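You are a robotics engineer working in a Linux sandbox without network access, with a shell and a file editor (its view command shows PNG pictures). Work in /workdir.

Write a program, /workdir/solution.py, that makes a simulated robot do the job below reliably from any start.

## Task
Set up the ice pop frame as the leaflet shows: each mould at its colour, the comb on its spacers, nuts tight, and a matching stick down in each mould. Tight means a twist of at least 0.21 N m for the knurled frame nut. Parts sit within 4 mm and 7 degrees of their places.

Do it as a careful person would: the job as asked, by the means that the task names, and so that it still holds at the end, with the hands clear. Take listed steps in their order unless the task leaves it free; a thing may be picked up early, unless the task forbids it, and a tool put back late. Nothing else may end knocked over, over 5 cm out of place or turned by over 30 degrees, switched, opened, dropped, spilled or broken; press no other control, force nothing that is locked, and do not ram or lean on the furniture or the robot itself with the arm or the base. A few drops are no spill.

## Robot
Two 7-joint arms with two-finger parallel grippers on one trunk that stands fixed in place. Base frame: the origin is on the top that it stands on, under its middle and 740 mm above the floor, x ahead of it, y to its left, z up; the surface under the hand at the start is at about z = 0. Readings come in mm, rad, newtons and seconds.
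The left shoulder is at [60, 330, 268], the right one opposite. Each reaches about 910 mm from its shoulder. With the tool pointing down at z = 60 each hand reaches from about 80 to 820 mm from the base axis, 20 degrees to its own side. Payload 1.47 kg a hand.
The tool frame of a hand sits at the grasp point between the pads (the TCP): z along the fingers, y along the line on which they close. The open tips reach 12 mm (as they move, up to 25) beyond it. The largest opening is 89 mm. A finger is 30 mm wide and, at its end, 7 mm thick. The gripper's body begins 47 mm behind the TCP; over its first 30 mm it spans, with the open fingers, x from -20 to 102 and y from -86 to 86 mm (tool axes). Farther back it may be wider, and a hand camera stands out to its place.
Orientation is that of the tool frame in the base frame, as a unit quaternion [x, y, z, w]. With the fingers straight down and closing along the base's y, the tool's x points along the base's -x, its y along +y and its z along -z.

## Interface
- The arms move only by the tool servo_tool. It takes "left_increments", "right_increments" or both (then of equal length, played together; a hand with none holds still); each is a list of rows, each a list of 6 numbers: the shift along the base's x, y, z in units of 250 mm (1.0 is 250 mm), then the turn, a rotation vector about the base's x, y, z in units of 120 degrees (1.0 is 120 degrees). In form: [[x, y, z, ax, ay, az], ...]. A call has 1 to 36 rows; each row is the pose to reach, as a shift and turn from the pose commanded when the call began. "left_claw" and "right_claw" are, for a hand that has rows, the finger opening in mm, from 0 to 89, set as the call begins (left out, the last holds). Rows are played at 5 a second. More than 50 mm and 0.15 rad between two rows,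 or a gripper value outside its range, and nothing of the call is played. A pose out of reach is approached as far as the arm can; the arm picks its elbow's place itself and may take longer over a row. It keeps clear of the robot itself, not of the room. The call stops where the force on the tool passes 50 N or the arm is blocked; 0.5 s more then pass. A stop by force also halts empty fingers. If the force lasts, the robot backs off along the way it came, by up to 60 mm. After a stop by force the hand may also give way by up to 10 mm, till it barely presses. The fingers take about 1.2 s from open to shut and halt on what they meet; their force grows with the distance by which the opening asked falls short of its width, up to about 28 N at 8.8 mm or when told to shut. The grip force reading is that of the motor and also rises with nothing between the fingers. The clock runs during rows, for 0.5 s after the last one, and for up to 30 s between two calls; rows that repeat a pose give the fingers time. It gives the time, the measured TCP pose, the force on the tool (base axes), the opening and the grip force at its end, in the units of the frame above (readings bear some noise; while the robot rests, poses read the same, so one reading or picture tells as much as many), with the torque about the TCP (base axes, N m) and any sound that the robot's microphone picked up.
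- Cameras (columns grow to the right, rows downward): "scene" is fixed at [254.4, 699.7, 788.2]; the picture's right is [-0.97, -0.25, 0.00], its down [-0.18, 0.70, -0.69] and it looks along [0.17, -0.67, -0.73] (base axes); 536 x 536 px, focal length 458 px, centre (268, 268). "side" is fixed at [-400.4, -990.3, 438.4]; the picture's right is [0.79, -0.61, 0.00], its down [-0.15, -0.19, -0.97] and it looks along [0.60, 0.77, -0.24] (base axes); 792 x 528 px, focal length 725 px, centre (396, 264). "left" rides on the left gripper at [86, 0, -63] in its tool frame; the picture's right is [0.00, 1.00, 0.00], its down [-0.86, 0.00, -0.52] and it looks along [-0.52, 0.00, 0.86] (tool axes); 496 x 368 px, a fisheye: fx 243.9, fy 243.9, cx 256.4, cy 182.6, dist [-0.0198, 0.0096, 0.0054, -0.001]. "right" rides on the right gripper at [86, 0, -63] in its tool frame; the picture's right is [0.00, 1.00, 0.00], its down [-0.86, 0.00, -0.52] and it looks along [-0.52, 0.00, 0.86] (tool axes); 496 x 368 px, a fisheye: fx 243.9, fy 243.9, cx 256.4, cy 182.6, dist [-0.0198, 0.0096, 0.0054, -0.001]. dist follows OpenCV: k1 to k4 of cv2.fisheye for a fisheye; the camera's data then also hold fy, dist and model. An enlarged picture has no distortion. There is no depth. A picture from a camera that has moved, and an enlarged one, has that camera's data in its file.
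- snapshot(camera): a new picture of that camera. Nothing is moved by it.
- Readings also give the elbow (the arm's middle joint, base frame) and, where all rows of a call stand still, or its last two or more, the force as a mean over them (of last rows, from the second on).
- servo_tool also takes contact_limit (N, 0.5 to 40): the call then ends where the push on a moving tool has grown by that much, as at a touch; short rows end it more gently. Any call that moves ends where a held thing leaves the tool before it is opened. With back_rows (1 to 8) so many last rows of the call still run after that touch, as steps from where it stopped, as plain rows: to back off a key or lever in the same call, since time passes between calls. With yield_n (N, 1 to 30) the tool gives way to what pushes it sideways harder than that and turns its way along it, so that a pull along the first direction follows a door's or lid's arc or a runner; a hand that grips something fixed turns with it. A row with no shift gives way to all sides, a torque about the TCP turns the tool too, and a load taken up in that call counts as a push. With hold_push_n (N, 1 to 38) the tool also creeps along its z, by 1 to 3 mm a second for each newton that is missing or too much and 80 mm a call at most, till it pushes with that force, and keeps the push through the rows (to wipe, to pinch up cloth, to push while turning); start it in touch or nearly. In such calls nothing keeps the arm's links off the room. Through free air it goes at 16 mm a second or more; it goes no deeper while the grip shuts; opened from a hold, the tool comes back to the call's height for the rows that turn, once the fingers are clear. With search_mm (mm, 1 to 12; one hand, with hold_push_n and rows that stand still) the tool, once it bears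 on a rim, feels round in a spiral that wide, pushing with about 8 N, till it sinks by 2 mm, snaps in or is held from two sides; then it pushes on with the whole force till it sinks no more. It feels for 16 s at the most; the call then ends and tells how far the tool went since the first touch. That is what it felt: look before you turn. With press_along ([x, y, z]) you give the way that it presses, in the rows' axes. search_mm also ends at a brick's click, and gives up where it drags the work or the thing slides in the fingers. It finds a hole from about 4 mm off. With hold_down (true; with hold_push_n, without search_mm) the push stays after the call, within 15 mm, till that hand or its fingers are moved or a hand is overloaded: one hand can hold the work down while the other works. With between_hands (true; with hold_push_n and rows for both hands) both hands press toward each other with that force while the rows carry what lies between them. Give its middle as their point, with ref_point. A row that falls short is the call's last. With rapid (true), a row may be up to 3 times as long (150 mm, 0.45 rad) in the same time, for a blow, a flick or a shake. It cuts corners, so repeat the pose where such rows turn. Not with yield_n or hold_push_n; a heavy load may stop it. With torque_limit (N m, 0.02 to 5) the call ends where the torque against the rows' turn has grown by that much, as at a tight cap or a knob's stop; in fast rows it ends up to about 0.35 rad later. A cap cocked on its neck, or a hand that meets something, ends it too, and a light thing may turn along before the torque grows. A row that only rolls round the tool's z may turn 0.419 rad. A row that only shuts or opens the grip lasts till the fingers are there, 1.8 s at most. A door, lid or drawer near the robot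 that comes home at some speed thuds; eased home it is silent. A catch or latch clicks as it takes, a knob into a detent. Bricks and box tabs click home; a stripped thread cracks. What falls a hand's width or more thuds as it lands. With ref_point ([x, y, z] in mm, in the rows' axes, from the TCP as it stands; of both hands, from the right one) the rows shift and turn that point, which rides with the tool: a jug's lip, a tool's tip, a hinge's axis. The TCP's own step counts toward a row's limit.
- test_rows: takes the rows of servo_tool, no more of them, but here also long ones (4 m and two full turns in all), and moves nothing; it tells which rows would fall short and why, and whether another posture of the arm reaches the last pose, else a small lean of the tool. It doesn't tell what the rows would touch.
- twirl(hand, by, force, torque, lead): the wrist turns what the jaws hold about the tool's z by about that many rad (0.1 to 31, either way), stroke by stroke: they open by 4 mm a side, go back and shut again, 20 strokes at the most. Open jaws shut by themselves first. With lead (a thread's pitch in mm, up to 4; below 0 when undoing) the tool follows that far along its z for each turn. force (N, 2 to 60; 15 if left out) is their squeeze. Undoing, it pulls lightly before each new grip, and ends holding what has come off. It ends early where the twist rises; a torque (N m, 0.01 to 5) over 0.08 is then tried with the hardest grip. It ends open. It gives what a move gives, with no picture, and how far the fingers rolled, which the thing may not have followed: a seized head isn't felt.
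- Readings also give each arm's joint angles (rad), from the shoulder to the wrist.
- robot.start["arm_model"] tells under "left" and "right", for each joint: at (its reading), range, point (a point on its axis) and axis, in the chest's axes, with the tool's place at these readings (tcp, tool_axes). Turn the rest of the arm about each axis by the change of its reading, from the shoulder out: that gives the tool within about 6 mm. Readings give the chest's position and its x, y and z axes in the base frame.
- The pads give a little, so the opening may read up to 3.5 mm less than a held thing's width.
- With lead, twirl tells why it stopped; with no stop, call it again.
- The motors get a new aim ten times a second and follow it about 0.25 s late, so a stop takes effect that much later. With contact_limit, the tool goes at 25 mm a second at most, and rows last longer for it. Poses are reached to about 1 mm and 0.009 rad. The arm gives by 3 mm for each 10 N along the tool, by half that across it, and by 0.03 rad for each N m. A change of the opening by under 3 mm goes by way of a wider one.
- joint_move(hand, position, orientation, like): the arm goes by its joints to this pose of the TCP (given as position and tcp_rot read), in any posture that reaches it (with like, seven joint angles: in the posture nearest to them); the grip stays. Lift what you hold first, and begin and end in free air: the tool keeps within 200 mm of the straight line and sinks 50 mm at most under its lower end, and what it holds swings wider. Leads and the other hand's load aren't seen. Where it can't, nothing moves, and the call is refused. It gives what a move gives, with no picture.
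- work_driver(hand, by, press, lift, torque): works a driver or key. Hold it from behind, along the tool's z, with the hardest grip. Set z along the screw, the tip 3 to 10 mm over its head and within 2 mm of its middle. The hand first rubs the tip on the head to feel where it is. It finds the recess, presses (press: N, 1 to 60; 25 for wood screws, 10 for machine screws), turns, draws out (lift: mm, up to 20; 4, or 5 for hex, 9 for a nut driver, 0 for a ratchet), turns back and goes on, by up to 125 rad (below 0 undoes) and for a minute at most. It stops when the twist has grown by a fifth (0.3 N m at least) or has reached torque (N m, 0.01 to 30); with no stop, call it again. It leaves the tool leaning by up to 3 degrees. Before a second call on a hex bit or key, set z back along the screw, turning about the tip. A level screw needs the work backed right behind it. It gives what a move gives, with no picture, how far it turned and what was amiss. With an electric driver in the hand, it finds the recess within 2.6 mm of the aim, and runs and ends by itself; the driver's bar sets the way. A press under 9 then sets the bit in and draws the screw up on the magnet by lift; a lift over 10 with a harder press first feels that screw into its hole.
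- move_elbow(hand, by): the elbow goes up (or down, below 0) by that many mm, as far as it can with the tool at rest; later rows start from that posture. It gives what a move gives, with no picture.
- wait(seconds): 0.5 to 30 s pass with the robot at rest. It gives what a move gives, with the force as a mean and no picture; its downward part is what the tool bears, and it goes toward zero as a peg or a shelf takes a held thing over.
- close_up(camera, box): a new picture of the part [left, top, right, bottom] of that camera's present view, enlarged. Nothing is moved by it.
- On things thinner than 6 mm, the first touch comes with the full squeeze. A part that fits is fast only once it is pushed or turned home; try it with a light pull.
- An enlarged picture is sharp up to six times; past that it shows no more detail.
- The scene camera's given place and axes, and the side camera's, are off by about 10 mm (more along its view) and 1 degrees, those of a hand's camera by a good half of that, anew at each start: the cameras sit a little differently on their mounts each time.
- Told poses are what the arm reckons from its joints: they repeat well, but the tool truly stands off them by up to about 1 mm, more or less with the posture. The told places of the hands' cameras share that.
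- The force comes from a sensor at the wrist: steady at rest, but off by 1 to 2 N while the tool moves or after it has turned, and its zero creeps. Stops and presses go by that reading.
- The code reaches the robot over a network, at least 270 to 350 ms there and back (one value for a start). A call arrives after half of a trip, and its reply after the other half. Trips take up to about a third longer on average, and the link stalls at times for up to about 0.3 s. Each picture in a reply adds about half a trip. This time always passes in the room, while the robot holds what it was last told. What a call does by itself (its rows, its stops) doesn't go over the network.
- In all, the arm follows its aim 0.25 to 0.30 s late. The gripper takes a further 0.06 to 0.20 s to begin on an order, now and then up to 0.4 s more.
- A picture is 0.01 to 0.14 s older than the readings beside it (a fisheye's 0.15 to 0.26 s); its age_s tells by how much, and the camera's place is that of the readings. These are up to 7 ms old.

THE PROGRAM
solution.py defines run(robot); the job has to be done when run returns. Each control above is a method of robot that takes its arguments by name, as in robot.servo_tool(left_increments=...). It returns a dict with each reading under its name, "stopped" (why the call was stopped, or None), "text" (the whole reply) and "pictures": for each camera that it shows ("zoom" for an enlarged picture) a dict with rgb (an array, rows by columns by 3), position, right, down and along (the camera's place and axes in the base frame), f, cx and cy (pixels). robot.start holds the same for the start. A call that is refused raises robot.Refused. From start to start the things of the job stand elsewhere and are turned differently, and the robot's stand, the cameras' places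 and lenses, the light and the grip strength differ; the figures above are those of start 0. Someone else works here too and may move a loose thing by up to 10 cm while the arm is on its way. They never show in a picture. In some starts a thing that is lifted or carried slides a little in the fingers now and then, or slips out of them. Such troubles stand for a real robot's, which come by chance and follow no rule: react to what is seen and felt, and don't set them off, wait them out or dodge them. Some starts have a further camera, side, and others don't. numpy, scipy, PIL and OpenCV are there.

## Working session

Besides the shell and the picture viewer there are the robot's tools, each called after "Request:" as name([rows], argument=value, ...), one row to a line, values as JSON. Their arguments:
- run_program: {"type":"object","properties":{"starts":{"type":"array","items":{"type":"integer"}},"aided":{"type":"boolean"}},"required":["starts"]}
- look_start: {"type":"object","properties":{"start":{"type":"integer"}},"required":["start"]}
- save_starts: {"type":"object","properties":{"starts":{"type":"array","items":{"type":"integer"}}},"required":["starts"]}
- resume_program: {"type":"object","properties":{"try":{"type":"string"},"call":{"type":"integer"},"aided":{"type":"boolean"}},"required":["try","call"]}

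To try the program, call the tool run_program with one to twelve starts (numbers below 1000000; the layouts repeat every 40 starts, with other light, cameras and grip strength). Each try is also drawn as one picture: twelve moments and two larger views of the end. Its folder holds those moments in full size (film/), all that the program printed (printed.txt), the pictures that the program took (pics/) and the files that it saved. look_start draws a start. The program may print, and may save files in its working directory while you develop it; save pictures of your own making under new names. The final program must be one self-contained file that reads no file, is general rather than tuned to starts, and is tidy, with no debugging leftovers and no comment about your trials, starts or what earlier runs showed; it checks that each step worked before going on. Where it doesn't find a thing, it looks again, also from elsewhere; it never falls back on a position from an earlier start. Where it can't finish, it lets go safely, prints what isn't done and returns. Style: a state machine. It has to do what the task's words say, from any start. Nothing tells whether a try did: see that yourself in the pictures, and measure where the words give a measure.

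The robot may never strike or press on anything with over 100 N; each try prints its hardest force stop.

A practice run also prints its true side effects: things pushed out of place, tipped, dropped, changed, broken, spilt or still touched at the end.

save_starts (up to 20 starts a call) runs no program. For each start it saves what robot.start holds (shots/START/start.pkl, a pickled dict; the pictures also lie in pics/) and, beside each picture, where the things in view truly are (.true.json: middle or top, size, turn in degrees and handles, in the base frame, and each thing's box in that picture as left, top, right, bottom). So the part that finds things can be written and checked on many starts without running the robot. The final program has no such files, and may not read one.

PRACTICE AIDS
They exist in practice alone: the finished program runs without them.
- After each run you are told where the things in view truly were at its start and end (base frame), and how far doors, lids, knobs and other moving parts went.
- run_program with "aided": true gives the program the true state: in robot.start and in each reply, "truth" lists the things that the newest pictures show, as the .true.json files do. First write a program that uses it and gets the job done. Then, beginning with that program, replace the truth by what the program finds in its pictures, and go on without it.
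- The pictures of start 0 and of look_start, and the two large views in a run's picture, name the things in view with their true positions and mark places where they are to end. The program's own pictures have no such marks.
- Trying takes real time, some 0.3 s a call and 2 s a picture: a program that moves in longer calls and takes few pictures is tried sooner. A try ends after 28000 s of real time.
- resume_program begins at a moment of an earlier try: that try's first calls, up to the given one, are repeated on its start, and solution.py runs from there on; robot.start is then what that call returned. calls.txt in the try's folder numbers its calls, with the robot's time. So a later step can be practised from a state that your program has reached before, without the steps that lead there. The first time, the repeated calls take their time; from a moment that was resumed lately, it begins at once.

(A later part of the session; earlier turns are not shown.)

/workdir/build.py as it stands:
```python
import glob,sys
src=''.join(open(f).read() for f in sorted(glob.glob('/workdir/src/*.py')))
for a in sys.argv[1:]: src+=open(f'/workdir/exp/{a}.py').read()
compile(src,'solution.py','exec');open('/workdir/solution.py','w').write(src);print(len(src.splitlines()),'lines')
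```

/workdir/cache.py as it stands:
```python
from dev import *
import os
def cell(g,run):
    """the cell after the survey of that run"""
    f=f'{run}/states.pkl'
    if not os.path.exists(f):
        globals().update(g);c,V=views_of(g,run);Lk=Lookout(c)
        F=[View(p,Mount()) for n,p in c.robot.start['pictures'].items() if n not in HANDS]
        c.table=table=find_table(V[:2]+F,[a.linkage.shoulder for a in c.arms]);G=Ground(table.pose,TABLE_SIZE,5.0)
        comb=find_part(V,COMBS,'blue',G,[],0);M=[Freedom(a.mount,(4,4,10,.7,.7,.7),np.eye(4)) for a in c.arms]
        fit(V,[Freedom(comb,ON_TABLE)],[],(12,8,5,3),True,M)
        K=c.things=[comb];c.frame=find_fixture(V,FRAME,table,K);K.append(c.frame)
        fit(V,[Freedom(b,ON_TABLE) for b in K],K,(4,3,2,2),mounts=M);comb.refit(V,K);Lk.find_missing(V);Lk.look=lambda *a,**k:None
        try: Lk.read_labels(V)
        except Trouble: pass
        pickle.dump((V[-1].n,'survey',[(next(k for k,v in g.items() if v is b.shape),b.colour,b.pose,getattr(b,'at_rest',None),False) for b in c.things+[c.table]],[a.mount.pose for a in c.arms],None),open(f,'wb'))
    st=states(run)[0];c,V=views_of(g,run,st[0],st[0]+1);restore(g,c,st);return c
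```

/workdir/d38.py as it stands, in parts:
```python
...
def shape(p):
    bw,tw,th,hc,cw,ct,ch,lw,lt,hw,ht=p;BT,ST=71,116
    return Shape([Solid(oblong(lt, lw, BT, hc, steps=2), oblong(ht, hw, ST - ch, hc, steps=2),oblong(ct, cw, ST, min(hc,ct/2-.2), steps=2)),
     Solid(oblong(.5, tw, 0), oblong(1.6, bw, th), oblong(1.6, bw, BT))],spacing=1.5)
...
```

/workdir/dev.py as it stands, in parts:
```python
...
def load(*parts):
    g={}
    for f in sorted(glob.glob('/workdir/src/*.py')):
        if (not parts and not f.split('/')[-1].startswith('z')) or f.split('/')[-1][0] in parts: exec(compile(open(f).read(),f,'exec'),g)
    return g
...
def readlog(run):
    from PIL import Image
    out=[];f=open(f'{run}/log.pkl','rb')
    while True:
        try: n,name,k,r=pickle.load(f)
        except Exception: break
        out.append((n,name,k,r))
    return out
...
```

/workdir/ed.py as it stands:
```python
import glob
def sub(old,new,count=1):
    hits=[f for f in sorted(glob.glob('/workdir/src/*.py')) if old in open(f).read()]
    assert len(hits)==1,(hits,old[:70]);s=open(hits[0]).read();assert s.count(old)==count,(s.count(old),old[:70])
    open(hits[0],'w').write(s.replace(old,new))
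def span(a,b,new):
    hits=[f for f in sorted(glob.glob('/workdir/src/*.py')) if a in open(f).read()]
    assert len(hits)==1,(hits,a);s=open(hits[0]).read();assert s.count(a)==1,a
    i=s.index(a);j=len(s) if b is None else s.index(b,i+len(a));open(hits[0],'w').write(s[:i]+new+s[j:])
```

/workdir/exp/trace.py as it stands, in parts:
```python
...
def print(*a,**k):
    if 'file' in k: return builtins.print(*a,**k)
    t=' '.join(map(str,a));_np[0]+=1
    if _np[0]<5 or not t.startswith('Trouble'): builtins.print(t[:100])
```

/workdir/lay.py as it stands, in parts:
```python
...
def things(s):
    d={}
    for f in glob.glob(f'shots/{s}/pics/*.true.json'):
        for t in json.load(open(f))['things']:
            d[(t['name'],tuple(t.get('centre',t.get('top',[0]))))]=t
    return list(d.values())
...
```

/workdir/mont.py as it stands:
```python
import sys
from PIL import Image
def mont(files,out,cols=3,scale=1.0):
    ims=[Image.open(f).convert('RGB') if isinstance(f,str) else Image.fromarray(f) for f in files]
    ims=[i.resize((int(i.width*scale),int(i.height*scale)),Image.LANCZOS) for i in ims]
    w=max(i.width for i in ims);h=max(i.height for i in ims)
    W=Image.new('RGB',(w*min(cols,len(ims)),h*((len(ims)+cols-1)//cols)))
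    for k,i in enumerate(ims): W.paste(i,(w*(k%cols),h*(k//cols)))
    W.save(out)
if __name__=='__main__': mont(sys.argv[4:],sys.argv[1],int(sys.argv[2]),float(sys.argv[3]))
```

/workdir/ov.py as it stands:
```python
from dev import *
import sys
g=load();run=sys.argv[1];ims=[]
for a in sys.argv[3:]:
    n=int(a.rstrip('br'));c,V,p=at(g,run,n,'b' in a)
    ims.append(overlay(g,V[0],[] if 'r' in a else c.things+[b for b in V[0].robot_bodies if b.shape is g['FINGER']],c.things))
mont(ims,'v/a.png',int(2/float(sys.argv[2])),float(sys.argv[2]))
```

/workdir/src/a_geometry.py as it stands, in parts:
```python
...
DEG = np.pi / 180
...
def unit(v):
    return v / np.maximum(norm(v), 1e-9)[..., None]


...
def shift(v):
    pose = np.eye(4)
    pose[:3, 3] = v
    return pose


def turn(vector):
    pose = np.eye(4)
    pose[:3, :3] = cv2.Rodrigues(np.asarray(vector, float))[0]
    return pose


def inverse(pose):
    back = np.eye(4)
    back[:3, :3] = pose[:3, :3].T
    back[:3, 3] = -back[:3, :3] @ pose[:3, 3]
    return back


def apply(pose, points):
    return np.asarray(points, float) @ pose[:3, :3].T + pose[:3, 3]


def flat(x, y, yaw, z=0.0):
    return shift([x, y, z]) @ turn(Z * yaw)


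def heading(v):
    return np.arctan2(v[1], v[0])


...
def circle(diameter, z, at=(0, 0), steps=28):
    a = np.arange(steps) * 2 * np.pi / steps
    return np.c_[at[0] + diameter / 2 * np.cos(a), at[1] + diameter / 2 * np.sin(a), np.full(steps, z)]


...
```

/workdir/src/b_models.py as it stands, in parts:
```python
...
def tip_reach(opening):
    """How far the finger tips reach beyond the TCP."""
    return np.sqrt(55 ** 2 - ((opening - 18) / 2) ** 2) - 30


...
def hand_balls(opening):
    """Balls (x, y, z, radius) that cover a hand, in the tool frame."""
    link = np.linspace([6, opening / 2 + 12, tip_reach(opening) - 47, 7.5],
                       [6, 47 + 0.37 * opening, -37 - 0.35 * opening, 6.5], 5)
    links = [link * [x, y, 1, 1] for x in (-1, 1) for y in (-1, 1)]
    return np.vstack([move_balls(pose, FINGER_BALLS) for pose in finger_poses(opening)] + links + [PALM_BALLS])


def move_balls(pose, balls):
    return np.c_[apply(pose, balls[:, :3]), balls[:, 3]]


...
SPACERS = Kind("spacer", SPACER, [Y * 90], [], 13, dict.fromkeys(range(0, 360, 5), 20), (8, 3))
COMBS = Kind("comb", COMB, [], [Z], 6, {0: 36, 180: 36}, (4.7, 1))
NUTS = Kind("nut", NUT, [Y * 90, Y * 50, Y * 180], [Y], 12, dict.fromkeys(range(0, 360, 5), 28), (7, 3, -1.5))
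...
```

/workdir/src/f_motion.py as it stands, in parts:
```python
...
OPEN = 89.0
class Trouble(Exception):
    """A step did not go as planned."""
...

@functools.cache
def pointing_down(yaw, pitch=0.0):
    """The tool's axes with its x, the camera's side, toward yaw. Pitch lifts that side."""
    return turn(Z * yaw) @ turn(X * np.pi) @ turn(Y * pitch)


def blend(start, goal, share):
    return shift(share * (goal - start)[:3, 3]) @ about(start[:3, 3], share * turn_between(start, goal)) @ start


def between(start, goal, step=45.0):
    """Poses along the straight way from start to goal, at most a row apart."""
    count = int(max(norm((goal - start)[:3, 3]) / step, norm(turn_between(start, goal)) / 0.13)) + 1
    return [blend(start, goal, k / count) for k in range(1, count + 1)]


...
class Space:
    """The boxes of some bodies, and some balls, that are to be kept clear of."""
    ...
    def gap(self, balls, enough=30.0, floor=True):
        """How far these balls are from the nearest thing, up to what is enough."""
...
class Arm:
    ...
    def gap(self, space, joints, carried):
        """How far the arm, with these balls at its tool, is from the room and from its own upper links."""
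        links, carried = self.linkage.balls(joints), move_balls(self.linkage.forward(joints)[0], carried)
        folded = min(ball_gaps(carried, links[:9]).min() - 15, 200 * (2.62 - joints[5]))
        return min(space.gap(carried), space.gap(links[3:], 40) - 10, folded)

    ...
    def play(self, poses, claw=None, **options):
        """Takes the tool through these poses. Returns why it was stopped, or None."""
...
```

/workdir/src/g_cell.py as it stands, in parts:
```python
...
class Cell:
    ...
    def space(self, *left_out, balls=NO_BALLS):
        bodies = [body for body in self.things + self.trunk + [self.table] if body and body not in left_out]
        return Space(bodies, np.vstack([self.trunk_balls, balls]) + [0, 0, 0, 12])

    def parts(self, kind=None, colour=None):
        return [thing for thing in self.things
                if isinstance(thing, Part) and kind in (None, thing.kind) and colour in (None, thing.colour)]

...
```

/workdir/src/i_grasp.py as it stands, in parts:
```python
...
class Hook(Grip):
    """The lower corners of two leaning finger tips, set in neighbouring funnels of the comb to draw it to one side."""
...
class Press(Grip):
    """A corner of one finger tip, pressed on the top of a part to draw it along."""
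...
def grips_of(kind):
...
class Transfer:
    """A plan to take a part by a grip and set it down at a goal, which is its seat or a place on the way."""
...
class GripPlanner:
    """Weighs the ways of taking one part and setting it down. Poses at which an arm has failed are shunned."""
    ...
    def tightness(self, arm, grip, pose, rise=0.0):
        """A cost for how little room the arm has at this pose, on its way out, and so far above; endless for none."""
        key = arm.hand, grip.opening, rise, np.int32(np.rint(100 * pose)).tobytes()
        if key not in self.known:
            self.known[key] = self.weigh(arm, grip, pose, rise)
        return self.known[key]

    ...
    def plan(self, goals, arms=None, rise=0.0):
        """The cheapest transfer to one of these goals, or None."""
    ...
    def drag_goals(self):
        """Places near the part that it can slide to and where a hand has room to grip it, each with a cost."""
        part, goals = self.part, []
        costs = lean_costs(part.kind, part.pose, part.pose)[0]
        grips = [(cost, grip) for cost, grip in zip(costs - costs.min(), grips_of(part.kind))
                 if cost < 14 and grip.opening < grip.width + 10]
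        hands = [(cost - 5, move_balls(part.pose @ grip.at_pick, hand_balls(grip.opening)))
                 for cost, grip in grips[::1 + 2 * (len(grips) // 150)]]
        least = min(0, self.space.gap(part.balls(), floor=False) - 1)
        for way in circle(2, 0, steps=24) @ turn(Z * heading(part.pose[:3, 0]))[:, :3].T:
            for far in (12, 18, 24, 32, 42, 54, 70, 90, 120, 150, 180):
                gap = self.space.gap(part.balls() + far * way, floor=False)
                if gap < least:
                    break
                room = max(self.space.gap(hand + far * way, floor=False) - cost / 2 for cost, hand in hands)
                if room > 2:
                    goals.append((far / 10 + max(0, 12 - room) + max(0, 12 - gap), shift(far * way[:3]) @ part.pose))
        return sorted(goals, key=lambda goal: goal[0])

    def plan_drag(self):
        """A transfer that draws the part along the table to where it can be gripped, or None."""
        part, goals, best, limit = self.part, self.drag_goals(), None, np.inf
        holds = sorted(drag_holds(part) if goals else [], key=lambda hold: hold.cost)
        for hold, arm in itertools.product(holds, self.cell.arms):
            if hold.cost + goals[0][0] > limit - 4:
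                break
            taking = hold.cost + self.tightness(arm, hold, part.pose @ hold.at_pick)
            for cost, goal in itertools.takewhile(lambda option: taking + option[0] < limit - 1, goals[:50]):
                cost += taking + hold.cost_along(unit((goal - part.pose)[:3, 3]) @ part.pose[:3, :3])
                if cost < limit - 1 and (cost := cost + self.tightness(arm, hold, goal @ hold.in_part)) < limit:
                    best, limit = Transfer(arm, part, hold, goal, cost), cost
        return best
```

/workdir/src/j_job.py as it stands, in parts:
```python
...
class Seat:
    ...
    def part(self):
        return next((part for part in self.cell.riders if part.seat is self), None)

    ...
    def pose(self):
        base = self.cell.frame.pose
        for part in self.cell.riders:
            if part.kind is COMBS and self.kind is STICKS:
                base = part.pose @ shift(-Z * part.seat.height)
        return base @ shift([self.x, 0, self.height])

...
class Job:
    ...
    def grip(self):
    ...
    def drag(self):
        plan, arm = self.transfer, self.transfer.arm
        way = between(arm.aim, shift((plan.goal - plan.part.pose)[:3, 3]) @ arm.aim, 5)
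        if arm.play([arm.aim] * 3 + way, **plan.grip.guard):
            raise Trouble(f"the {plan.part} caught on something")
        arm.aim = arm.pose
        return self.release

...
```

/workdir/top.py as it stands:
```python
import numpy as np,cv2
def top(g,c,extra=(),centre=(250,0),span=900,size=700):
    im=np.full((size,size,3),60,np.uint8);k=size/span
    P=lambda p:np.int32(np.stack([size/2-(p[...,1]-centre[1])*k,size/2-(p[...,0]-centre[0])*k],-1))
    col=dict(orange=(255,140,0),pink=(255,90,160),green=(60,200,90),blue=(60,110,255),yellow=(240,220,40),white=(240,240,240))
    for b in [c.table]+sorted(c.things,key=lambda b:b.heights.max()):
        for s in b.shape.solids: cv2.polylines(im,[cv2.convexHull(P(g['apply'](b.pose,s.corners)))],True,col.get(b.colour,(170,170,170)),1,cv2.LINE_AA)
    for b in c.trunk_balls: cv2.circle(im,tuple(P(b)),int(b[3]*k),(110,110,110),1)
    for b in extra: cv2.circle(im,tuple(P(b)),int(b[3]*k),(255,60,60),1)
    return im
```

```bash
cd /workdir && for r in "288 291" "312 315" "331 334"; do python3 lg.py runs/031_start100 $r | cut -c1-260; done; python3 - <<'E'
from dev import *
for n,name,k,r in readlog('runs/031_start100'):
    if n in(289,): print(r['text'][:900])
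E
python3 ov.py runs/031_start100 0.5 287 311 330
```

```text
288 664.8 servo_tool left {'contact_limit': 5} rows 4 err [ 0.6 -0.9  0.5] [-0.1 -0.1 -0. ] pos [157.7, -221.1, 25.9] F [0.1, -0.3, 0.9] M [-0.04, 0.0, 0.02] g 88.7 0.8 
289 668.4 servo_tool left {'hold_push_n': 3, 'press_along': [0, 0, -1]} rows 14 err [ 0.8 -0.3 -7.9] [ 0.1 -0.   0. ] pos [142.7, -170.3, 18.0] F [0.3, -0.8, 1.5] M [0.05, -0.02, -0.01] g 88.7 0.1 
290 669.6 servo_tool left {'left_claw': 89.0} rows 1 err [-0.1  0.3 -0.4] [ 0.1 -0.  -0.1] pos [142.6, -170.0, 17.6] F [1.1, -0.5, 2.0] M [0.07, 0.01, -0.04] g 88.7 0.2 
291 670.9 servo_tool left {} rows 2 err [-1.2  0.7 -0.2] [-0.1  0.   0.1] pos [138.8, -165.7, 52.1] F [0.2, 0.0, -0.4] M [0.0, 0.03, -0.01] g 88.4 0.1 
312 739.0 servo_tool left {'contact_limit': 5} rows 4 err [-0.2 -0.2  0.5] [-0.6 -0.   0. ] pos [155.4, -220.7, 25.6] F [-0.1, -0.3, 0.8] M [-0.02, 0.0, 0.01] g 88.7 0.1 
313 742.7 servo_tool left {'hold_push_n': 3, 'press_along': [0, 0, -1]} rows 14 err [ 1.1 -0.1 -7.2] [ 0.1 -0.   0. ] pos [137.8, -169.9, 18.4] F [0.5, -1.0, 1.5] M [0.08, 0.04, 0.01] g 88.7 0.4 
314 743.8 servo_tool left {'left_claw': 89.0} rows 1 err [ 0.   0.2 -0.3] [ 0.1 -0.   0. ] pos [137.8, -169.7, 18.1] F [0.6, -0.7, 1.9] M [0.1, 0.03, -0.01] g 88.7 0.3 
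315 745.0 servo_tool left {} rows 2 err [-0.5  0.3 -1.4] [-0.1 -0.  -0.1] pos [135.1, -165.6, 51.4] F [-0.2, -0.1, 0.0] M [0.02, -0.04, 0.01] g 88.4 0.0 
331 797.4 servo_tool left {'contact_limit': 5} rows 4 err [-0.4 -0.6  0.5] [-0.1  0.   0.1] pos [155.4, -222.5, 25.7] F [0.0, 0.1, 1.4] M [-0.05, 0.02, 0.0] g 88.7 0.9 
332 801.1 servo_tool left {'hold_push_n': 3, 'press_along': [0, 0, -1]} rows 14 err [-0.2  0.3 -8.1] [ 0.2 -0.3  0.1] pos [170.5, -170.1, 17.6] F [-0.1, -0.5, 2.4] M [0.11, 0.02, 0.01] g 88.7 0.9 
333 802.1 servo_tool left {'left_claw': 89.0} rows 1 err [ 0.   0.4 -0.4] [ 0.1 -0.   0. ] pos [170.5, -169.7, 17.2] F [0.0, -0.3, 2.5] M [0.13, 0.01, 0.01] g 89.3 1.6 
334 803.5 servo_tool left {} rows 2 err [-0.1  0.1 -0.6] [-0.2 -0.1 -0.1] pos [167.8, -166.0, 51.3] F [-0.1, 0.0, -0.5] M [0.0, -0.02, 0.0] g 88.4 0.1 
t: 668.4
left_position: [142.7, -170.3, 18.0]
left_tcp_rot: [0.003, 0.998, -0.052, 0.037]
left_wrist_force: [0.3, -0.8, 1.5]
left_moment: [0.05, -0.02, -0.01]
left_gripper_width: 88.7
left_gripper_force: 0.1
left_joint angles: [1.283, 0.424, 0.126, 2.201, -0.264, 0.415, -1.517]
left_elbow: [101.0, 167.0, 513.9]
right_position: [-107.9, -189.8, 475.5]
right_tcp_rot: [0.516, 0.857, 0.0, 0.0]
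right_wrist_force: [0.2, -2.8, 0.0]
right_moment: [0.41, 0.05, -0.01]
right_gripper_width: 41.6
right_gripper_force: 0.1
right_joint angles: [2.344, -0.702, 0.047, 1.901, 0.031, 1.943, 0.333]
right_elbow: [162.1, -437.9, 526.2]
left joints allow a turn about the tool's z of: [2.094, -5.061]
chest position: [0.2, 0.1, 267.9]
chest axes: [[1.0, 0.0, 0.0], [0.0, 1.0, 0.0], [0.0, 0.0, 1.0]]
head pan, tilt: [0.232, 1.127]
```

View /workdir/v/a.png

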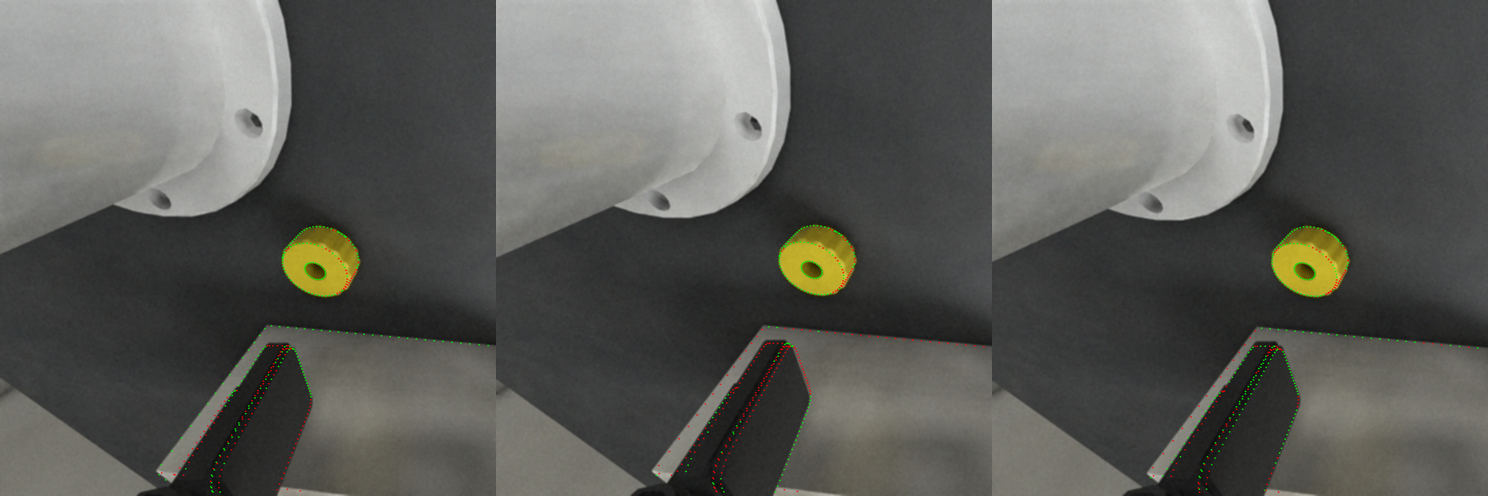

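```bash
cd /workdir && cat src/a_geometry.py | sed -n 1,110p; grep -n "Press\|guard" src/*.py
```

```text
"""Sets up the ice pop frame in the leaflet's order: moulds, spacers, comb, nuts, sticks.

Every thing is found by fitting its shape to pictures from the hand cameras. Lengths are in mm,
angles in rad, and a pose is a 4 x 4 matrix in the base frame unless its name says otherwise.
"""
import contextlib
import functools
import itertools

import cv2
import numpy as np
from scipy import fft, ndimage
from scipy.spatial import ConvexHull, distance
from scipy.spatial.transform import Rotation

DEG = np.pi / 180
X, Y, Z = np.eye(3)
HANDS = ("left", "right")


# ---------------------------------------------------------------- geometry

def norm(v):
    return np.sqrt(np.sum(np.square(v), axis=-1))


def unit(v):
    return v / np.maximum(norm(v), 1e-9)[..., None]


def wrap(angle):
    return (angle + np.pi) % (2 * np.pi) - np.pi


def shift(v):
    pose = np.eye(4)
    pose[:3, 3] = v
    return pose


def turn(vector):
    pose = np.eye(4)
    pose[:3, :3] = cv2.Rodrigues(np.asarray(vector, float))[0]
    return pose


def inverse(pose):
    back = np.eye(4)
    back[:3, :3] = pose[:3, :3].T
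    back[:3, 3] = -back[:3, :3] @ pose[:3, 3]
    return back


def apply(pose, points):
    return np.asarray(points, float) @ pose[:3, :3].T + pose[:3, 3]


def flat(x, y, yaw, z=0.0):
    return shift([x, y, z]) @ turn(Z * yaw)


def heading(v):
    return np.arctan2(v[1], v[0])


def turn_between(a, b):
    """The rotation vector, in base axes, that takes pose a to pose b."""
    return Rotation.from_matrix(b[:3, :3] @ a[:3, :3].T).as_rotvec()


def lean_between(u, v):
    """The shortest rotation vector that takes direction u to direction v."""
    axis = np.cross(u, v)
    if norm(axis) < 1e-6:
        axis = np.cross(u, Y if abs(u[1]) < 0.9 else X)
    return unit(axis) * np.arccos(np.clip(u @ v, -1, 1))


def about(point, vector):
    return shift(point) @ turn(vector) @ shift(-np.asarray(point))


def tilt_of(pose):
    return np.arccos(np.clip(pose[2, 2], -1, 1))


# ---------------------------------------------------------------- shapes

def oblong(sx, sy, z, corner=0.0, at=(0, 0), steps=4):
    """A level ring of points round a rectangle, whose corners may be rounded."""
    ring = []
    for k, (u, v) in enumerate([(1, 1), (-1, 1), (-1, -1), (1, -1)]):
        for a in (k + np.linspace(0, 1, steps + 1 if corner else 1)) * np.pi / 2:
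            ring.append([at[0] + u * (sx / 2 - corner) + corner * np.cos(a),
                         at[1] + v * (sy / 2 - corner) + corner * np.sin(a), z])
    return np.array(ring)


def circle(diameter, z, at=(0, 0), steps=28):
    a = np.arange(steps) * 2 * np.pi / steps
    return np.c_[at[0] + diameter / 2 * np.cos(a), at[1] + diameter / 2 * np.sin(a), np.full(steps, z)]


class Solid:
    """A convex solid through rings of points, given from the lowest up."""

    def __init__(self, *rings, drawn=True):
        rings = np.array(rings)
        after = np.roll(rings, -1, axis=1)
        sides = unit(np.cross(after[:-1] - rings[:-1], rings[1:] - rings[:-1]))
src/i_grasp.py:36:    guard = {"contact_limit": 12}
src/i_grasp.py:51:class Press(Grip):
src/i_grasp.py:54:    guard = {"hold_push_n": 3, "press_along": [0, 0, -1]}
src/i_grasp.py:77:    return [Press(part, top.mean(0), *hand, *spread) for hand in hands for spread in ((30, 25), (30, 8), (OPEN, -6))]
src/j_job.py:175:        if isinstance(grip, (Hook, Press)):
src/j_job.py:215:        if arm.play([arm.aim] * 3 + way, **plan.grip.guard):
src/j_job.py:282:        if isinstance(plan.grip, Press) or plan.early:
```

```bash
cd /workdir && python3 - <<'E'
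from ed import *
sub('''    guard = {"contact_limit": 12}
''','''    force, slack = 12, 0.0
''')
span("class Press(Grip):","@functools.cache\ndef grips_of",'''class Sweep(Grip):
    """A finger set down behind a part, to sweep it along with its pad, or with its back if the hand is nearly shut."""

    force = 6

    def __init__(self, part, way, side, pitch, aside, opening):
        self.width = self.opening = opening
        self.pitch, self.roll, self.standoff, self.way = pitch, 0, 45, way @ part.pose[:3, :3]
        self.slack, finger = (3.5, side) if opening == OPEN else (10, -side)
        self.cost = 20 + (abs(pitch) + 3 * self.slack - 4 * aside) / 10
        behind = ((part.bulk - apply(part.pose, part.shape.corners)) @ way).max() + self.slack + 3.7
        corner = [11.3 * np.sign(pitch), finger * (opening / 2 + 3.7), 3.7 - tip_reach(opening)]
        self.in_part = self.at_pick = (inverse(part.pose) @ flat(*(part.bulk - behind * way)[:2], heading(way), 6.2)
                                       @ shift(Y * -side * np.sign(pitch) * aside)
                                       @ pointing_down(side * np.pi / 2, pitch * DEG) @ shift(corner))

    def cost_along(self, way):
        return 0 if way @ self.way > 0.99 else np.inf


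def ways_round(part):
    return circle(2, 0, steps=24) @ turn(Z * heading(part.pose[:3, 1]))[:3, :3].T


def drag_holds(part):
    """The ways to take hold of a part that lies on the table, to draw it along."""
    if part.kind is COMBS:
        return [Hook(*hook) for hook in itertools.product((0, -48, 48), (-1, 1), (22, 16, 12, 32), (1, -1))]
    corners = apply(part.pose, part.shape.corners)
    leans = [(sign * pitch, aside) for sign in (-1, 1) for pitch, aside in ((2, 8), (2, 1), (20, 6), (20, 0), (40, 0))]
    return [Sweep(part, way, side, *lean, opening)
            for way, side, lean, opening in itertools.product(ways_round(part), (-1, 1), leans, (OPEN, 10))
            if corners[:, 2].max() < 60 and (opening < OPEN or np.ptp(corners @ way) < OPEN - 10)]


''')
sub("""        for way in circle(2, 0, steps=24) @ turn(Z * heading(part.pose[:3, 0]))[:, :3].T:
""","""        for way in np.pad(ways_round(part), ((0, 0), (0, 1))):
""")
span("            taking = hold.cost + self.tightness(arm, hold, part.pose @ hold.at_pick)",None,'''            for cost, goal in itertools.takewhile(lambda option: hold.cost + option[0] < limit - 1, goals):
                cost += hold.cost + hold.cost_along(unit((goal - part.pose)[:3, 3]) @ part.pose[:3, :3])
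                for share in (0, 1, 0.5, 0.25):
                    if cost < limit - 1:
                        cost += self.tightness(arm, hold, blend(part.pose, goal, share) @ hold.in_part) / (1 + (0 < share < 1))
                if cost < limit - 1:
                    best, limit = Transfer(arm, part, hold, goal, cost), cost
        return best
''')
sub("(Hook, Press)","(Hook, Sweep)")
sub("isinstance(plan.grip, Press)","isinstance(plan.grip, Sweep)")
span("        way = between(arm.aim, shift((plan.goal - plan.part.pose)[:3, 3]) @ arm.aim, 5)","            raise Trouble(f\"the {plan.part} caught","""        way = (plan.goal - plan.part.pose)[:3, 3]
        poses = between(arm.aim, shift(way + plan.grip.slack * unit(way)) @ arm.aim, 5) + [shift(way) @ arm.aim]
        if arm.play(poses, contact_limit=plan.grip.force):
""")
E
grep -n "def drag" -A10 src/j_job.py; cat d22.py | head -30; python3 build.py logtail trace; time python3 d22.py runs/031_start100 runs/031_start69 runs/031_start71 | cut -c1-900
```

```text
212:    def drag(self):
213-        plan, arm = self.transfer, self.transfer.arm
214-        way = (plan.goal - plan.part.pose)[:3, 3]
215-        poses = between(arm.aim, shift(way + plan.grip.slack * unit(way)) @ arm.aim, 5) + [shift(way) @ arm.aim]
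216-        if arm.play(poses, contact_limit=plan.grip.force):
217-            raise Trouble(f"the {plan.part} caught on something")
218-        arm.aim = arm.pose
219-        return self.release
220-
221-    def aim(self):
222-        """Finds, from one place, how the part sits in the fingers and where its seat is."""
from cache import *
import time,sys
g=load();globals().update(g)
for run in sys.argv[1:]:
    c=cell(g,run);print(run);seats=c.seats=seats_for(c,'orange pink green orange green pink'.split())
    for k in range(30):
        todo=[s for s in seats if not s.done]
        if not todo: break
        todo=[s for s in todo if (s.kind,s.colour)==(todo[0].kind,todo[0].colour)]
        parts=[p for p in c.parts(todo[0].kind,todo[0].colour) if not p.seat or p.seat in todo];t=time.time()
        try: tr=next_transfer(c,parts,todo,[])
        except Trouble as e: print('   FAIL',e);break
        p=tr.part
        if not tr.seat or tr.cost>22 or time.time()-t>6: print('   ',p,np.int32(p.middle),'twirl' if p.seat else 'direct' if tr.seat else 'staged','%s w%d/%d p%d r%d cost %.1f lean %.0f -> %s t%.0f'%(tr.arm.hand,tr.grip.width,tr.grip.opening,tr.grip.pitch,tr.grip.roll,tr.cost,180-tilt_of(p.pose@tr.grip.in_part)/DEG,np.int32(tr.goal[:3,3]),tilt_of(tr.goal)/DEG),'%.1fs'%(time.time()-t))
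        if p.seat: p.seat.tight=True
        p.pose=tr.goal;p.at_rest=p.set_aside=True
        if tr.seat: tr.seat.take(p)
2438 lines
runs/031_start100
   FAIL the yellow nut can't be gripped as it seems to lie
runs/031_start69
    blue comb [292  68   6] staged left w40/40 p22 r0 cost 1.8 lean 22 -> [274  69   0] t0 1.2s
runs/031_start71
    blue comb [170  -7   6] direct right w36/43 p-40 r0 cost 49.2 lean 40 -> [289  12 102] t0 0.1s
real	0m47.023s
user	0m47.102s
sys	0m0.104s
```

```bash
cd /workdir && python3 - <<'E'
from ed import *
sub("unit(way)) @ arm.aim, 5)","unit(way)) @ arm.aim, 6)")
E
cat > /tmp/t.py <<'E'
import sys;sys.path.insert(0,'/workdir')
from cache import *
from top import top
g=load();globals().update(g)
c=cell(g,'runs/031_start100');p=min(c.parts(NUTS),key=lambda p:p.pose[1,3])
for q in c.parts(SPACERS)+c.parts(COMBS): c.things.remove(q)
P=GripPlanner(c,p,[]);G=P.drag_goals();print(len(G),[(round(a),np.int32((b-p.pose)[:2,3])) for a,b in G[:20]])
H=drag_holds(p);print(len(H))
res=[]
for h in H:
    T=p.pose@h.at_pick;b=move_balls(T,hand_balls(h.opening));w=p.pose[:3,:3]@h.way
    res.append((P.space.gap(b,floor=False),heading(w)/DEG,h.pitch,h.opening,Space([p]).gap(b,floor=False),(b[:,2]-b[:,3]).min(),h.cost,*[P.tightness(a,h,T) for a in c.arms]))
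res.sort(reverse=True)
for r in res[:25]: print(np.round(r,1))
cv2.imwrite('v/a.png',top(g,c,(),p.bulk,400,600)[...,::-1])
E
python3 /tmp/t.py
```

```text
50 [(5, array([11, 52], dtype=int32)), (5, array([-2, 53], dtype=int32)), (5, array([-16,  51], dtype=int32)), (5, array([-28,  45], dtype=int32)), (6, array([-12,  40], dtype=int32)), (7, array([ 9, 40], dtype=int32)), (7, array([15, 68], dtype=int32)), (7, array([-2, 69], dtype=int32)), (7, array([-20,  66], dtype=int32)), (7, array([-37,  59], dtype=int32)), (7, array([-51,  47], dtype=int32)), (7, array([-1, 41], dtype=int32)), (7, array([-22,  35], dtype=int32)), (8, array([-39,  36], dtype=int32)), (9, array([19, 87], dtype=int32)), (9, array([-3, 89], dtype=int32)), (9, array([-26,  85], dtype=int32)), (9, array([-48,  76], dtype=int32)), (9, array([-66,  60], dtype=int32)), (9, array([-79,  41], dtype=int32))]
960
[  -4.5 -117.6   -2.    10.     3.5    2.5   22.8    inf    inf]
[  -5.1 -102.6   -2.    10.     3.5    2.5   22.8    inf    inf]
[  -5.2 -117.6    2.    10.     3.5    2.5   22.8    inf    inf]
[ -6.  -87.6  -2.   10.    3.5   2.5  22.8   inf   inf]
[ -6.5 -42.6 -20.   10.    2.8   2.5  25.    inf   inf]
[ -7.2 -42.6 -20.   10.    2.5   2.5  22.6   inf   inf]
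[  -7.3 -117.6   20.    10.     2.9    2.5   25.     inf    inf]
[-7.5 92.4 -2.  89.   3.1  2.5 20.8  inf  inf]
[-7.6 77.4 -2.  89.   3.1  2.5 20.8  inf  inf]
[ -7.6 -27.6 -40.   10.    2.6   2.5  27.    inf   inf]
[ -7.8 -72.6  20.   10.    2.6   2.5  22.6   inf   inf]
[ -8.7 -87.6   2.   10.    3.5   2.5  22.8   inf   inf]
[  -8.9 -147.6  -40.    10.     2.6    2.5   27.     inf    inf]
[  -8.9 -147.6   40.    10.     2.6    2.5   27.     inf    inf]
[ -9.3 -87.6  20.   10.    2.9   2.5  25.    inf   inf]
[ -9.4 -27.6 -20.   10.    2.6   2.5  22.6   inf   inf]
[ -9.6 -72.6  20.   10.    2.9   2.5  25.    inf   inf]
[ -9.7 -42.6 -40.   10.    2.5   2.5  27.    inf   inf]
[ -10.3 -132.6   40.    10.     2.5    2.5   27.     inf    inf]
[ -10.3 -132.6  -40.    10.     2.5    2.5   27.     inf    inf]
[ -10.6 -117.6    2.    10.     2.5    2.5   20.     inf    inf]
[ -10.6 -117.6   -2.    10.     2.5    2.5   20.     inf    inf]
[-10.6 137.4 -20.   89.    3.    2.5  20.6   inf   inf]
[-10.7 -87.6  20.   10.    2.6   2.5  22.6   inf   inf]
[-10.7 137.4   2.   10.    2.4   2.5  20.    inf   inf]
```

View /workdir/v/a.png

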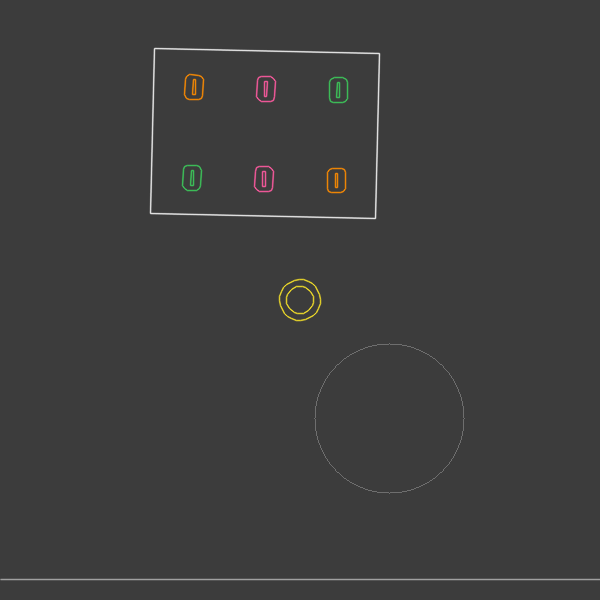

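```bash
cd /workdir && cat > /tmp/t.py <<'E'
import sys;sys.path.insert(0,'/workdir')
from cache import *
g=load();globals().update(g)
c=cell(g,'runs/031_start100');p=min(c.parts(NUTS),key=lambda p:p.pose[1,3])
for q in c.parts(SPACERS)+c.parts(COMBS): c.things.remove(q)
P=GripPlanner(c,p,[]);res=[]
for a,side,pitch,aside in itertools.product(range(60,170,5),(-1,1),(-40,-30,-20,-10,-2,2,10,20,30,40),(-6,-3,0,4,8,14)):
    h=Sweep(p,turn(Z*a*DEG)[:3,0],side,pitch,aside,OPEN)
    T=p.pose@h.at_pick;b=move_balls(T,hand_balls(h.opening))
    res.append((P.space.gap(b,floor=False),a,side,pitch,aside,T))
res.sort(key=lambda r:-r[0])
for r in res[:14]:
    b=move_balls(r[5],hand_balls(OPEN));gs=np.array([P.space.gap(x[None],floor=False) for x in b]);o=np.argsort(gs)[:3]
    print(np.round(r[:5],1),[(np.int32(hand_balls(OPEN)[k]).tolist(),np.int32(b[k][:3]).tolist(),round(gs[k],1)) for k in o])
print('grips')
res=[]
for gr in grips_of(NUTS):
    T=p.pose@gr.at_pick
    if T[2,2]<-.3: res.append((P.space.gap(move_balls(T,hand_balls(gr.opening))),heading(T[:3,1])/DEG,gr.pitch,gr.opening,gr.cost,T))
res.sort(key=lambda r:-r[0])
for r in res[:6]:
    b=move_balls(r[5],hand_balls(r[3]));gs=np.array([P.space.gap(x[None]) for x in b]);o=np.argsort(gs)[:3]
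    print(np.round(r[:5],1),[(np.int32(hand_balls(r[3])[k]).tolist(),np.int32(b[k][:3]).tolist(),round(gs[k],1)) for k in o])
E
python3 /tmp/t.py | sed 's/np.float64//g'
```

```text
[-1.5 85.   1.  -2.  -6. ] [([0, -20, -98, 29], [153, -263, 112], (-1.5)), ([-38, 0, -92, 20], [193, -247, 108], (-1.4)), ([0, 0, -245, 43], [150, -243, 259], (0.3))]
[-2.9 80.   1.  -2.  -6. ] [([-38, 0, -92, 20], [195, -252, 108], (-2.9)), ([0, -20, -98, 29], [154, -265, 112], (-1.2)), ([-38, 0, -112, 20], [194, -252, 128], (-0.5))]
[-3. 75.  1. -2. -6.] [([6, -79, -68, 6], [134, -323, 82], (-3.0)), ([-38, 0, -92, 20], [196, -257, 108], (-2.9)), ([6, -74, -59, 6], [136, -317, 74], (-1.4))]
[-3.3 90.   1.  -2.  -6. ] [([86, 0, -63, 20], [68, -242, 74], (-3.3)), ([0, -20, -98, 29], [153, -262, 112], (-1.9)), ([0, 0, -245, 43], [148, -242, 259], (-0.9))]
[-3.6 80.   1.  -2.  -3. ] [([0, -20, -98, 29], [151, -264, 112], (-3.6)), ([0, -31, -66, 22], [150, -275, 80], (-2.3)), ([6, -79, -68, 6], [136, -322, 82], (-1.3))]
[-3.9 85.   1.  -2.  -3. ] [([0, -20, -98, 29], [150, -263, 112], (-3.9)), ([0, -31, -66, 22], [150, -274, 80], (-1.9)), ([0, 0, -245, 43], [147, -243, 259], (-1.7))]
[-4.3 90.   1.  -2.  -3. ] [([0, -20, -98, 29], [150, -262, 112], (-4.3)), ([86, 0, -63, 20], [65, -242, 74], (-3.3)), ([0, 0, -245, 43], [145, -242, 259], (-3.0))]
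[-5.7 90.   1.  10.   8. ] [([11, -48, -11, 3], [128, -290, 30], (-5.7)), ([11, -48, -18, 3], [130, -290, 37], (-4.4)), ([0, -31, -66, 22], [149, -273, 81], (-3.4))]
[-5.9 75.   1.  -2.  -3. ] [([6, -79, -68, 6], [131, -322, 82], (-5.9)), ([6, -74, -59, 6], [133, -316, 74], (-4.3)), ([0, -20, -98, 29], [151, -265, 112], (-3.3))]
[-5.9 80.   1.  -2.   0. ] [([0, -20, -98, 29], [148, -264, 112], (-5.9)), ([0, -31, -66, 22], [147, -275, 80], (-5.3)), ([6, -79, -68, 6], [133, -322, 82], (-4.3))]
[-6.2 85.   1.  -2.   0. ] [([0, -20, -98, 29], [147, -263, 112], (-6.2)), ([0, -31, -66, 22], [147, -274, 80], (-4.9)), ([0, 0, -245, 43], [144, -242, 259], (-3.6))]
[ -6.4 140.   -1.  -30.   -3. ] [([6, 79, -68, 6], [199, -280, 75], (-6.4)), ([6, 74, -59, 6], [192, -279, 67], (-4.7)), ([86, 0, -63, 20], [181, -177, 30], (-4.3))]
[ -6.4 145.   -1.  -30.   -3. ] [([6, 79, -68, 6], [200, -275, 75], (-6.4)), ([6, 74, -59, 6], [193, -275, 67], (-5.3)), ([-38, 0, -92, 20], [119, -250, 117], (-1.3))]
[ -6.4 150.   -1.  -30.   -3. ] [([6, 79, -68, 6], [200, -269, 75], (-6.4)), ([6, 74, -59, 6], [193, -270, 67], (-5.3)), ([-38, 0, -92, 20], [118, -252, 117], (-3.7))]
grips
[  -3.4 -172.6   70.    35.    13. ] [([11, 21, 14, 3], [117, -265, 26], (-3.4)), ([11, 21, 7, 3], [116, -259, 29], (-3.4)), ([-38, 0, -92, 20], [123, -147, 16], (-3.3))]
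[  -3.6 -172.6   70.    42.     8. ] [([11, 24, 13, 3], [114, -265, 26], (-3.6)), ([-38, 0, -92, 20], [123, -147, 16], (-3.3)), ([11, 24, 6, 3], [113, -258, 29], (-3.2))]
[  -3.6 -172.6   50.    35.    21. ] [([-11, -21, 20, 3], [158, -250, 0], (-3.6)), ([-11, 21, 20, 3], [116, -255, 0], (-3.6)), ([11, 21, 7, 3], [116, -259, 25], (-2.6))]
[  -3.6 -167.6   50.    35.    21. ] [([-11, -21, 20, 3], [156, -248, 0], (-3.6)), ([-11, 21, 20, 3], [115, -257, 0], (-3.6)), ([11, 21, 7, 3], [116, -261, 25], (-2.6))]
[  -3.6 -162.6   50.    35.    21. ] [([-11, -21, 20, 3], [154, -247, 0], (-3.6)), ([-11, 21, 20, 3], [114, -259, 0], (-3.6)), ([11, 21, 0, 3], [113, -258, 30], (-3.2))]
[  -4.7 -172.6   40.    35.    21. ] [([11, 21, 7, 3], [117, -262, 27], (-4.7)), ([6, -59, -49, 6], [192, -212, 67], (-3.0)), ([11, 21, 0, 3], [116, -258, 33], (-2.4))]
```

```bash
cd /workdir && grep -n "class Part" -A62 src/*.py | cut -d- -f3- | head -90; python3 - <<'E'
from dev import *
L=readlog('runs/031_start69');import re
n=[int(l.split()[0]) for l in open('runs/031_start69/notes.txt') if 'refit green stick' in l][-2]
print(n);import os;os.system(f'python3 ov.py runs/031_start69 0.6 {n}r')
E
```

```text
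src/d_search.py:103:class Part(Body):
    """A part of the job. It is at rest if it lies flat on the table or sits in a socket, and else it may lean."""

    def __init__(self, kind, colour, pose):
        super().__init__(kind.shape, pose, colour)
        self.kind = kind
        self.at_rest = self.studied = self.set_aside = False
        self.seat = None

    def __str__(self):
        return f"{self.colour} {self.kind.name}"

    @property
    def bulk(self):
        return apply(self.pose, self.kind.middle)

    def balls(self):
        return move_balls(self.pose, shape_balls(self.shape))

    def freedom(self):
        """How a fit may move the part. The turn of a round or slender one hardly shows while it stands."""
        keeps_turn = (self.kind.is_round or self.kind is STICKS) and abs(self.pose[2, 2]) > 0.9
        return Freedom(self, (30, 30, 0, 0, 0, 0 if keeps_turn else 20) if self.at_rest else (3, 3, 3, 5, 5, 5))

    def settle(self, bodies, lean=10 * DEG, gap=9.0):
        """Sets the part level on what is under it, if it is within that lean and gap of lying so."""
        twins = [self.pose @ turn(Z * angle) for angle in np.arange(0, 360, 3 if self.kind.is_round else 180) * DEG]
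        twins += [twin @ about(self.kind.middle, X * np.pi) for twin in twins if self.kind is SPACERS]
        twin, rest = max(itertools.product(twins, self.kind.rests), key=lambda pair: pair[0][2, :3] @ pair[1][2, :3])
        levelling = lean_between(twin[:3, :3] @ rest[2, :3], Z)
        pose = about(self.bulk, levelling) @ twin
        levels = [0.0]
        for body in bodies:
            local = apply(inverse(body.pose), self.bulk)
            if body is self or np.any(local[:2] < body.shape.low[:2]) or np.any(local[:2] > body.shape.high[:2]):
                continue
            levels.append(apply(body.pose, body.shape.solids[0].corners)[:, 2].max())
            for socket in SOCKETS.get((self.shape, body.shape), []):
                if norm(local - self.kind.middle - socket) < 14 and tilt_of(self.pose) < 2 * lean:
                    self.pose, self.at_rest = body.pose @ shift(socket), True
                    return
        above = min(apply(pose, self.shape.corners)[:, 2].min() - np.array(levels), key=abs)
        if norm(levelling) < lean and abs(above) < gap:
            self.pose = shift(-Z * above) @ pose
            self.at_rest = self.heights.min() < 7

    def close_in(self, views, others):
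        """Fits the part roughly, by the outline of its colour, from a few mm and degrees away."""
        scale = max(view.scale(self.bulk) * view.holds(view.project(self.bulk)) for view in views)
        if scale > 1.5 or not self.at_rest:
            reaches = np.clip(np.int32(scale * np.array([8, 6, 4, 3, 2, 2])), 3, 24)
            fit(views, [self.freedom() if self.at_rest else Freedom(self, ANY_WAY)], others, reaches, by_colour=True)

    def refit(self, views, others, span=0.0):
        """Fits the part anew, from up to span away and in each of its likenesses. Returns its share of support."""
        start, results = self.pose, []
        for bonus, likeness in zip((0.02, 0), [np.eye(4)] + self.kind.likenesses):
            self.pose = start @ likeness
            if self.kind is STICKS and self.pose[2, 2] < -0.7:
                continue
            if span:
                slide(views, self, others, span)
            fit(views, [self.freedom()], others, (6, 3, 2, 2) if span else (3, 2, 2))
398
```

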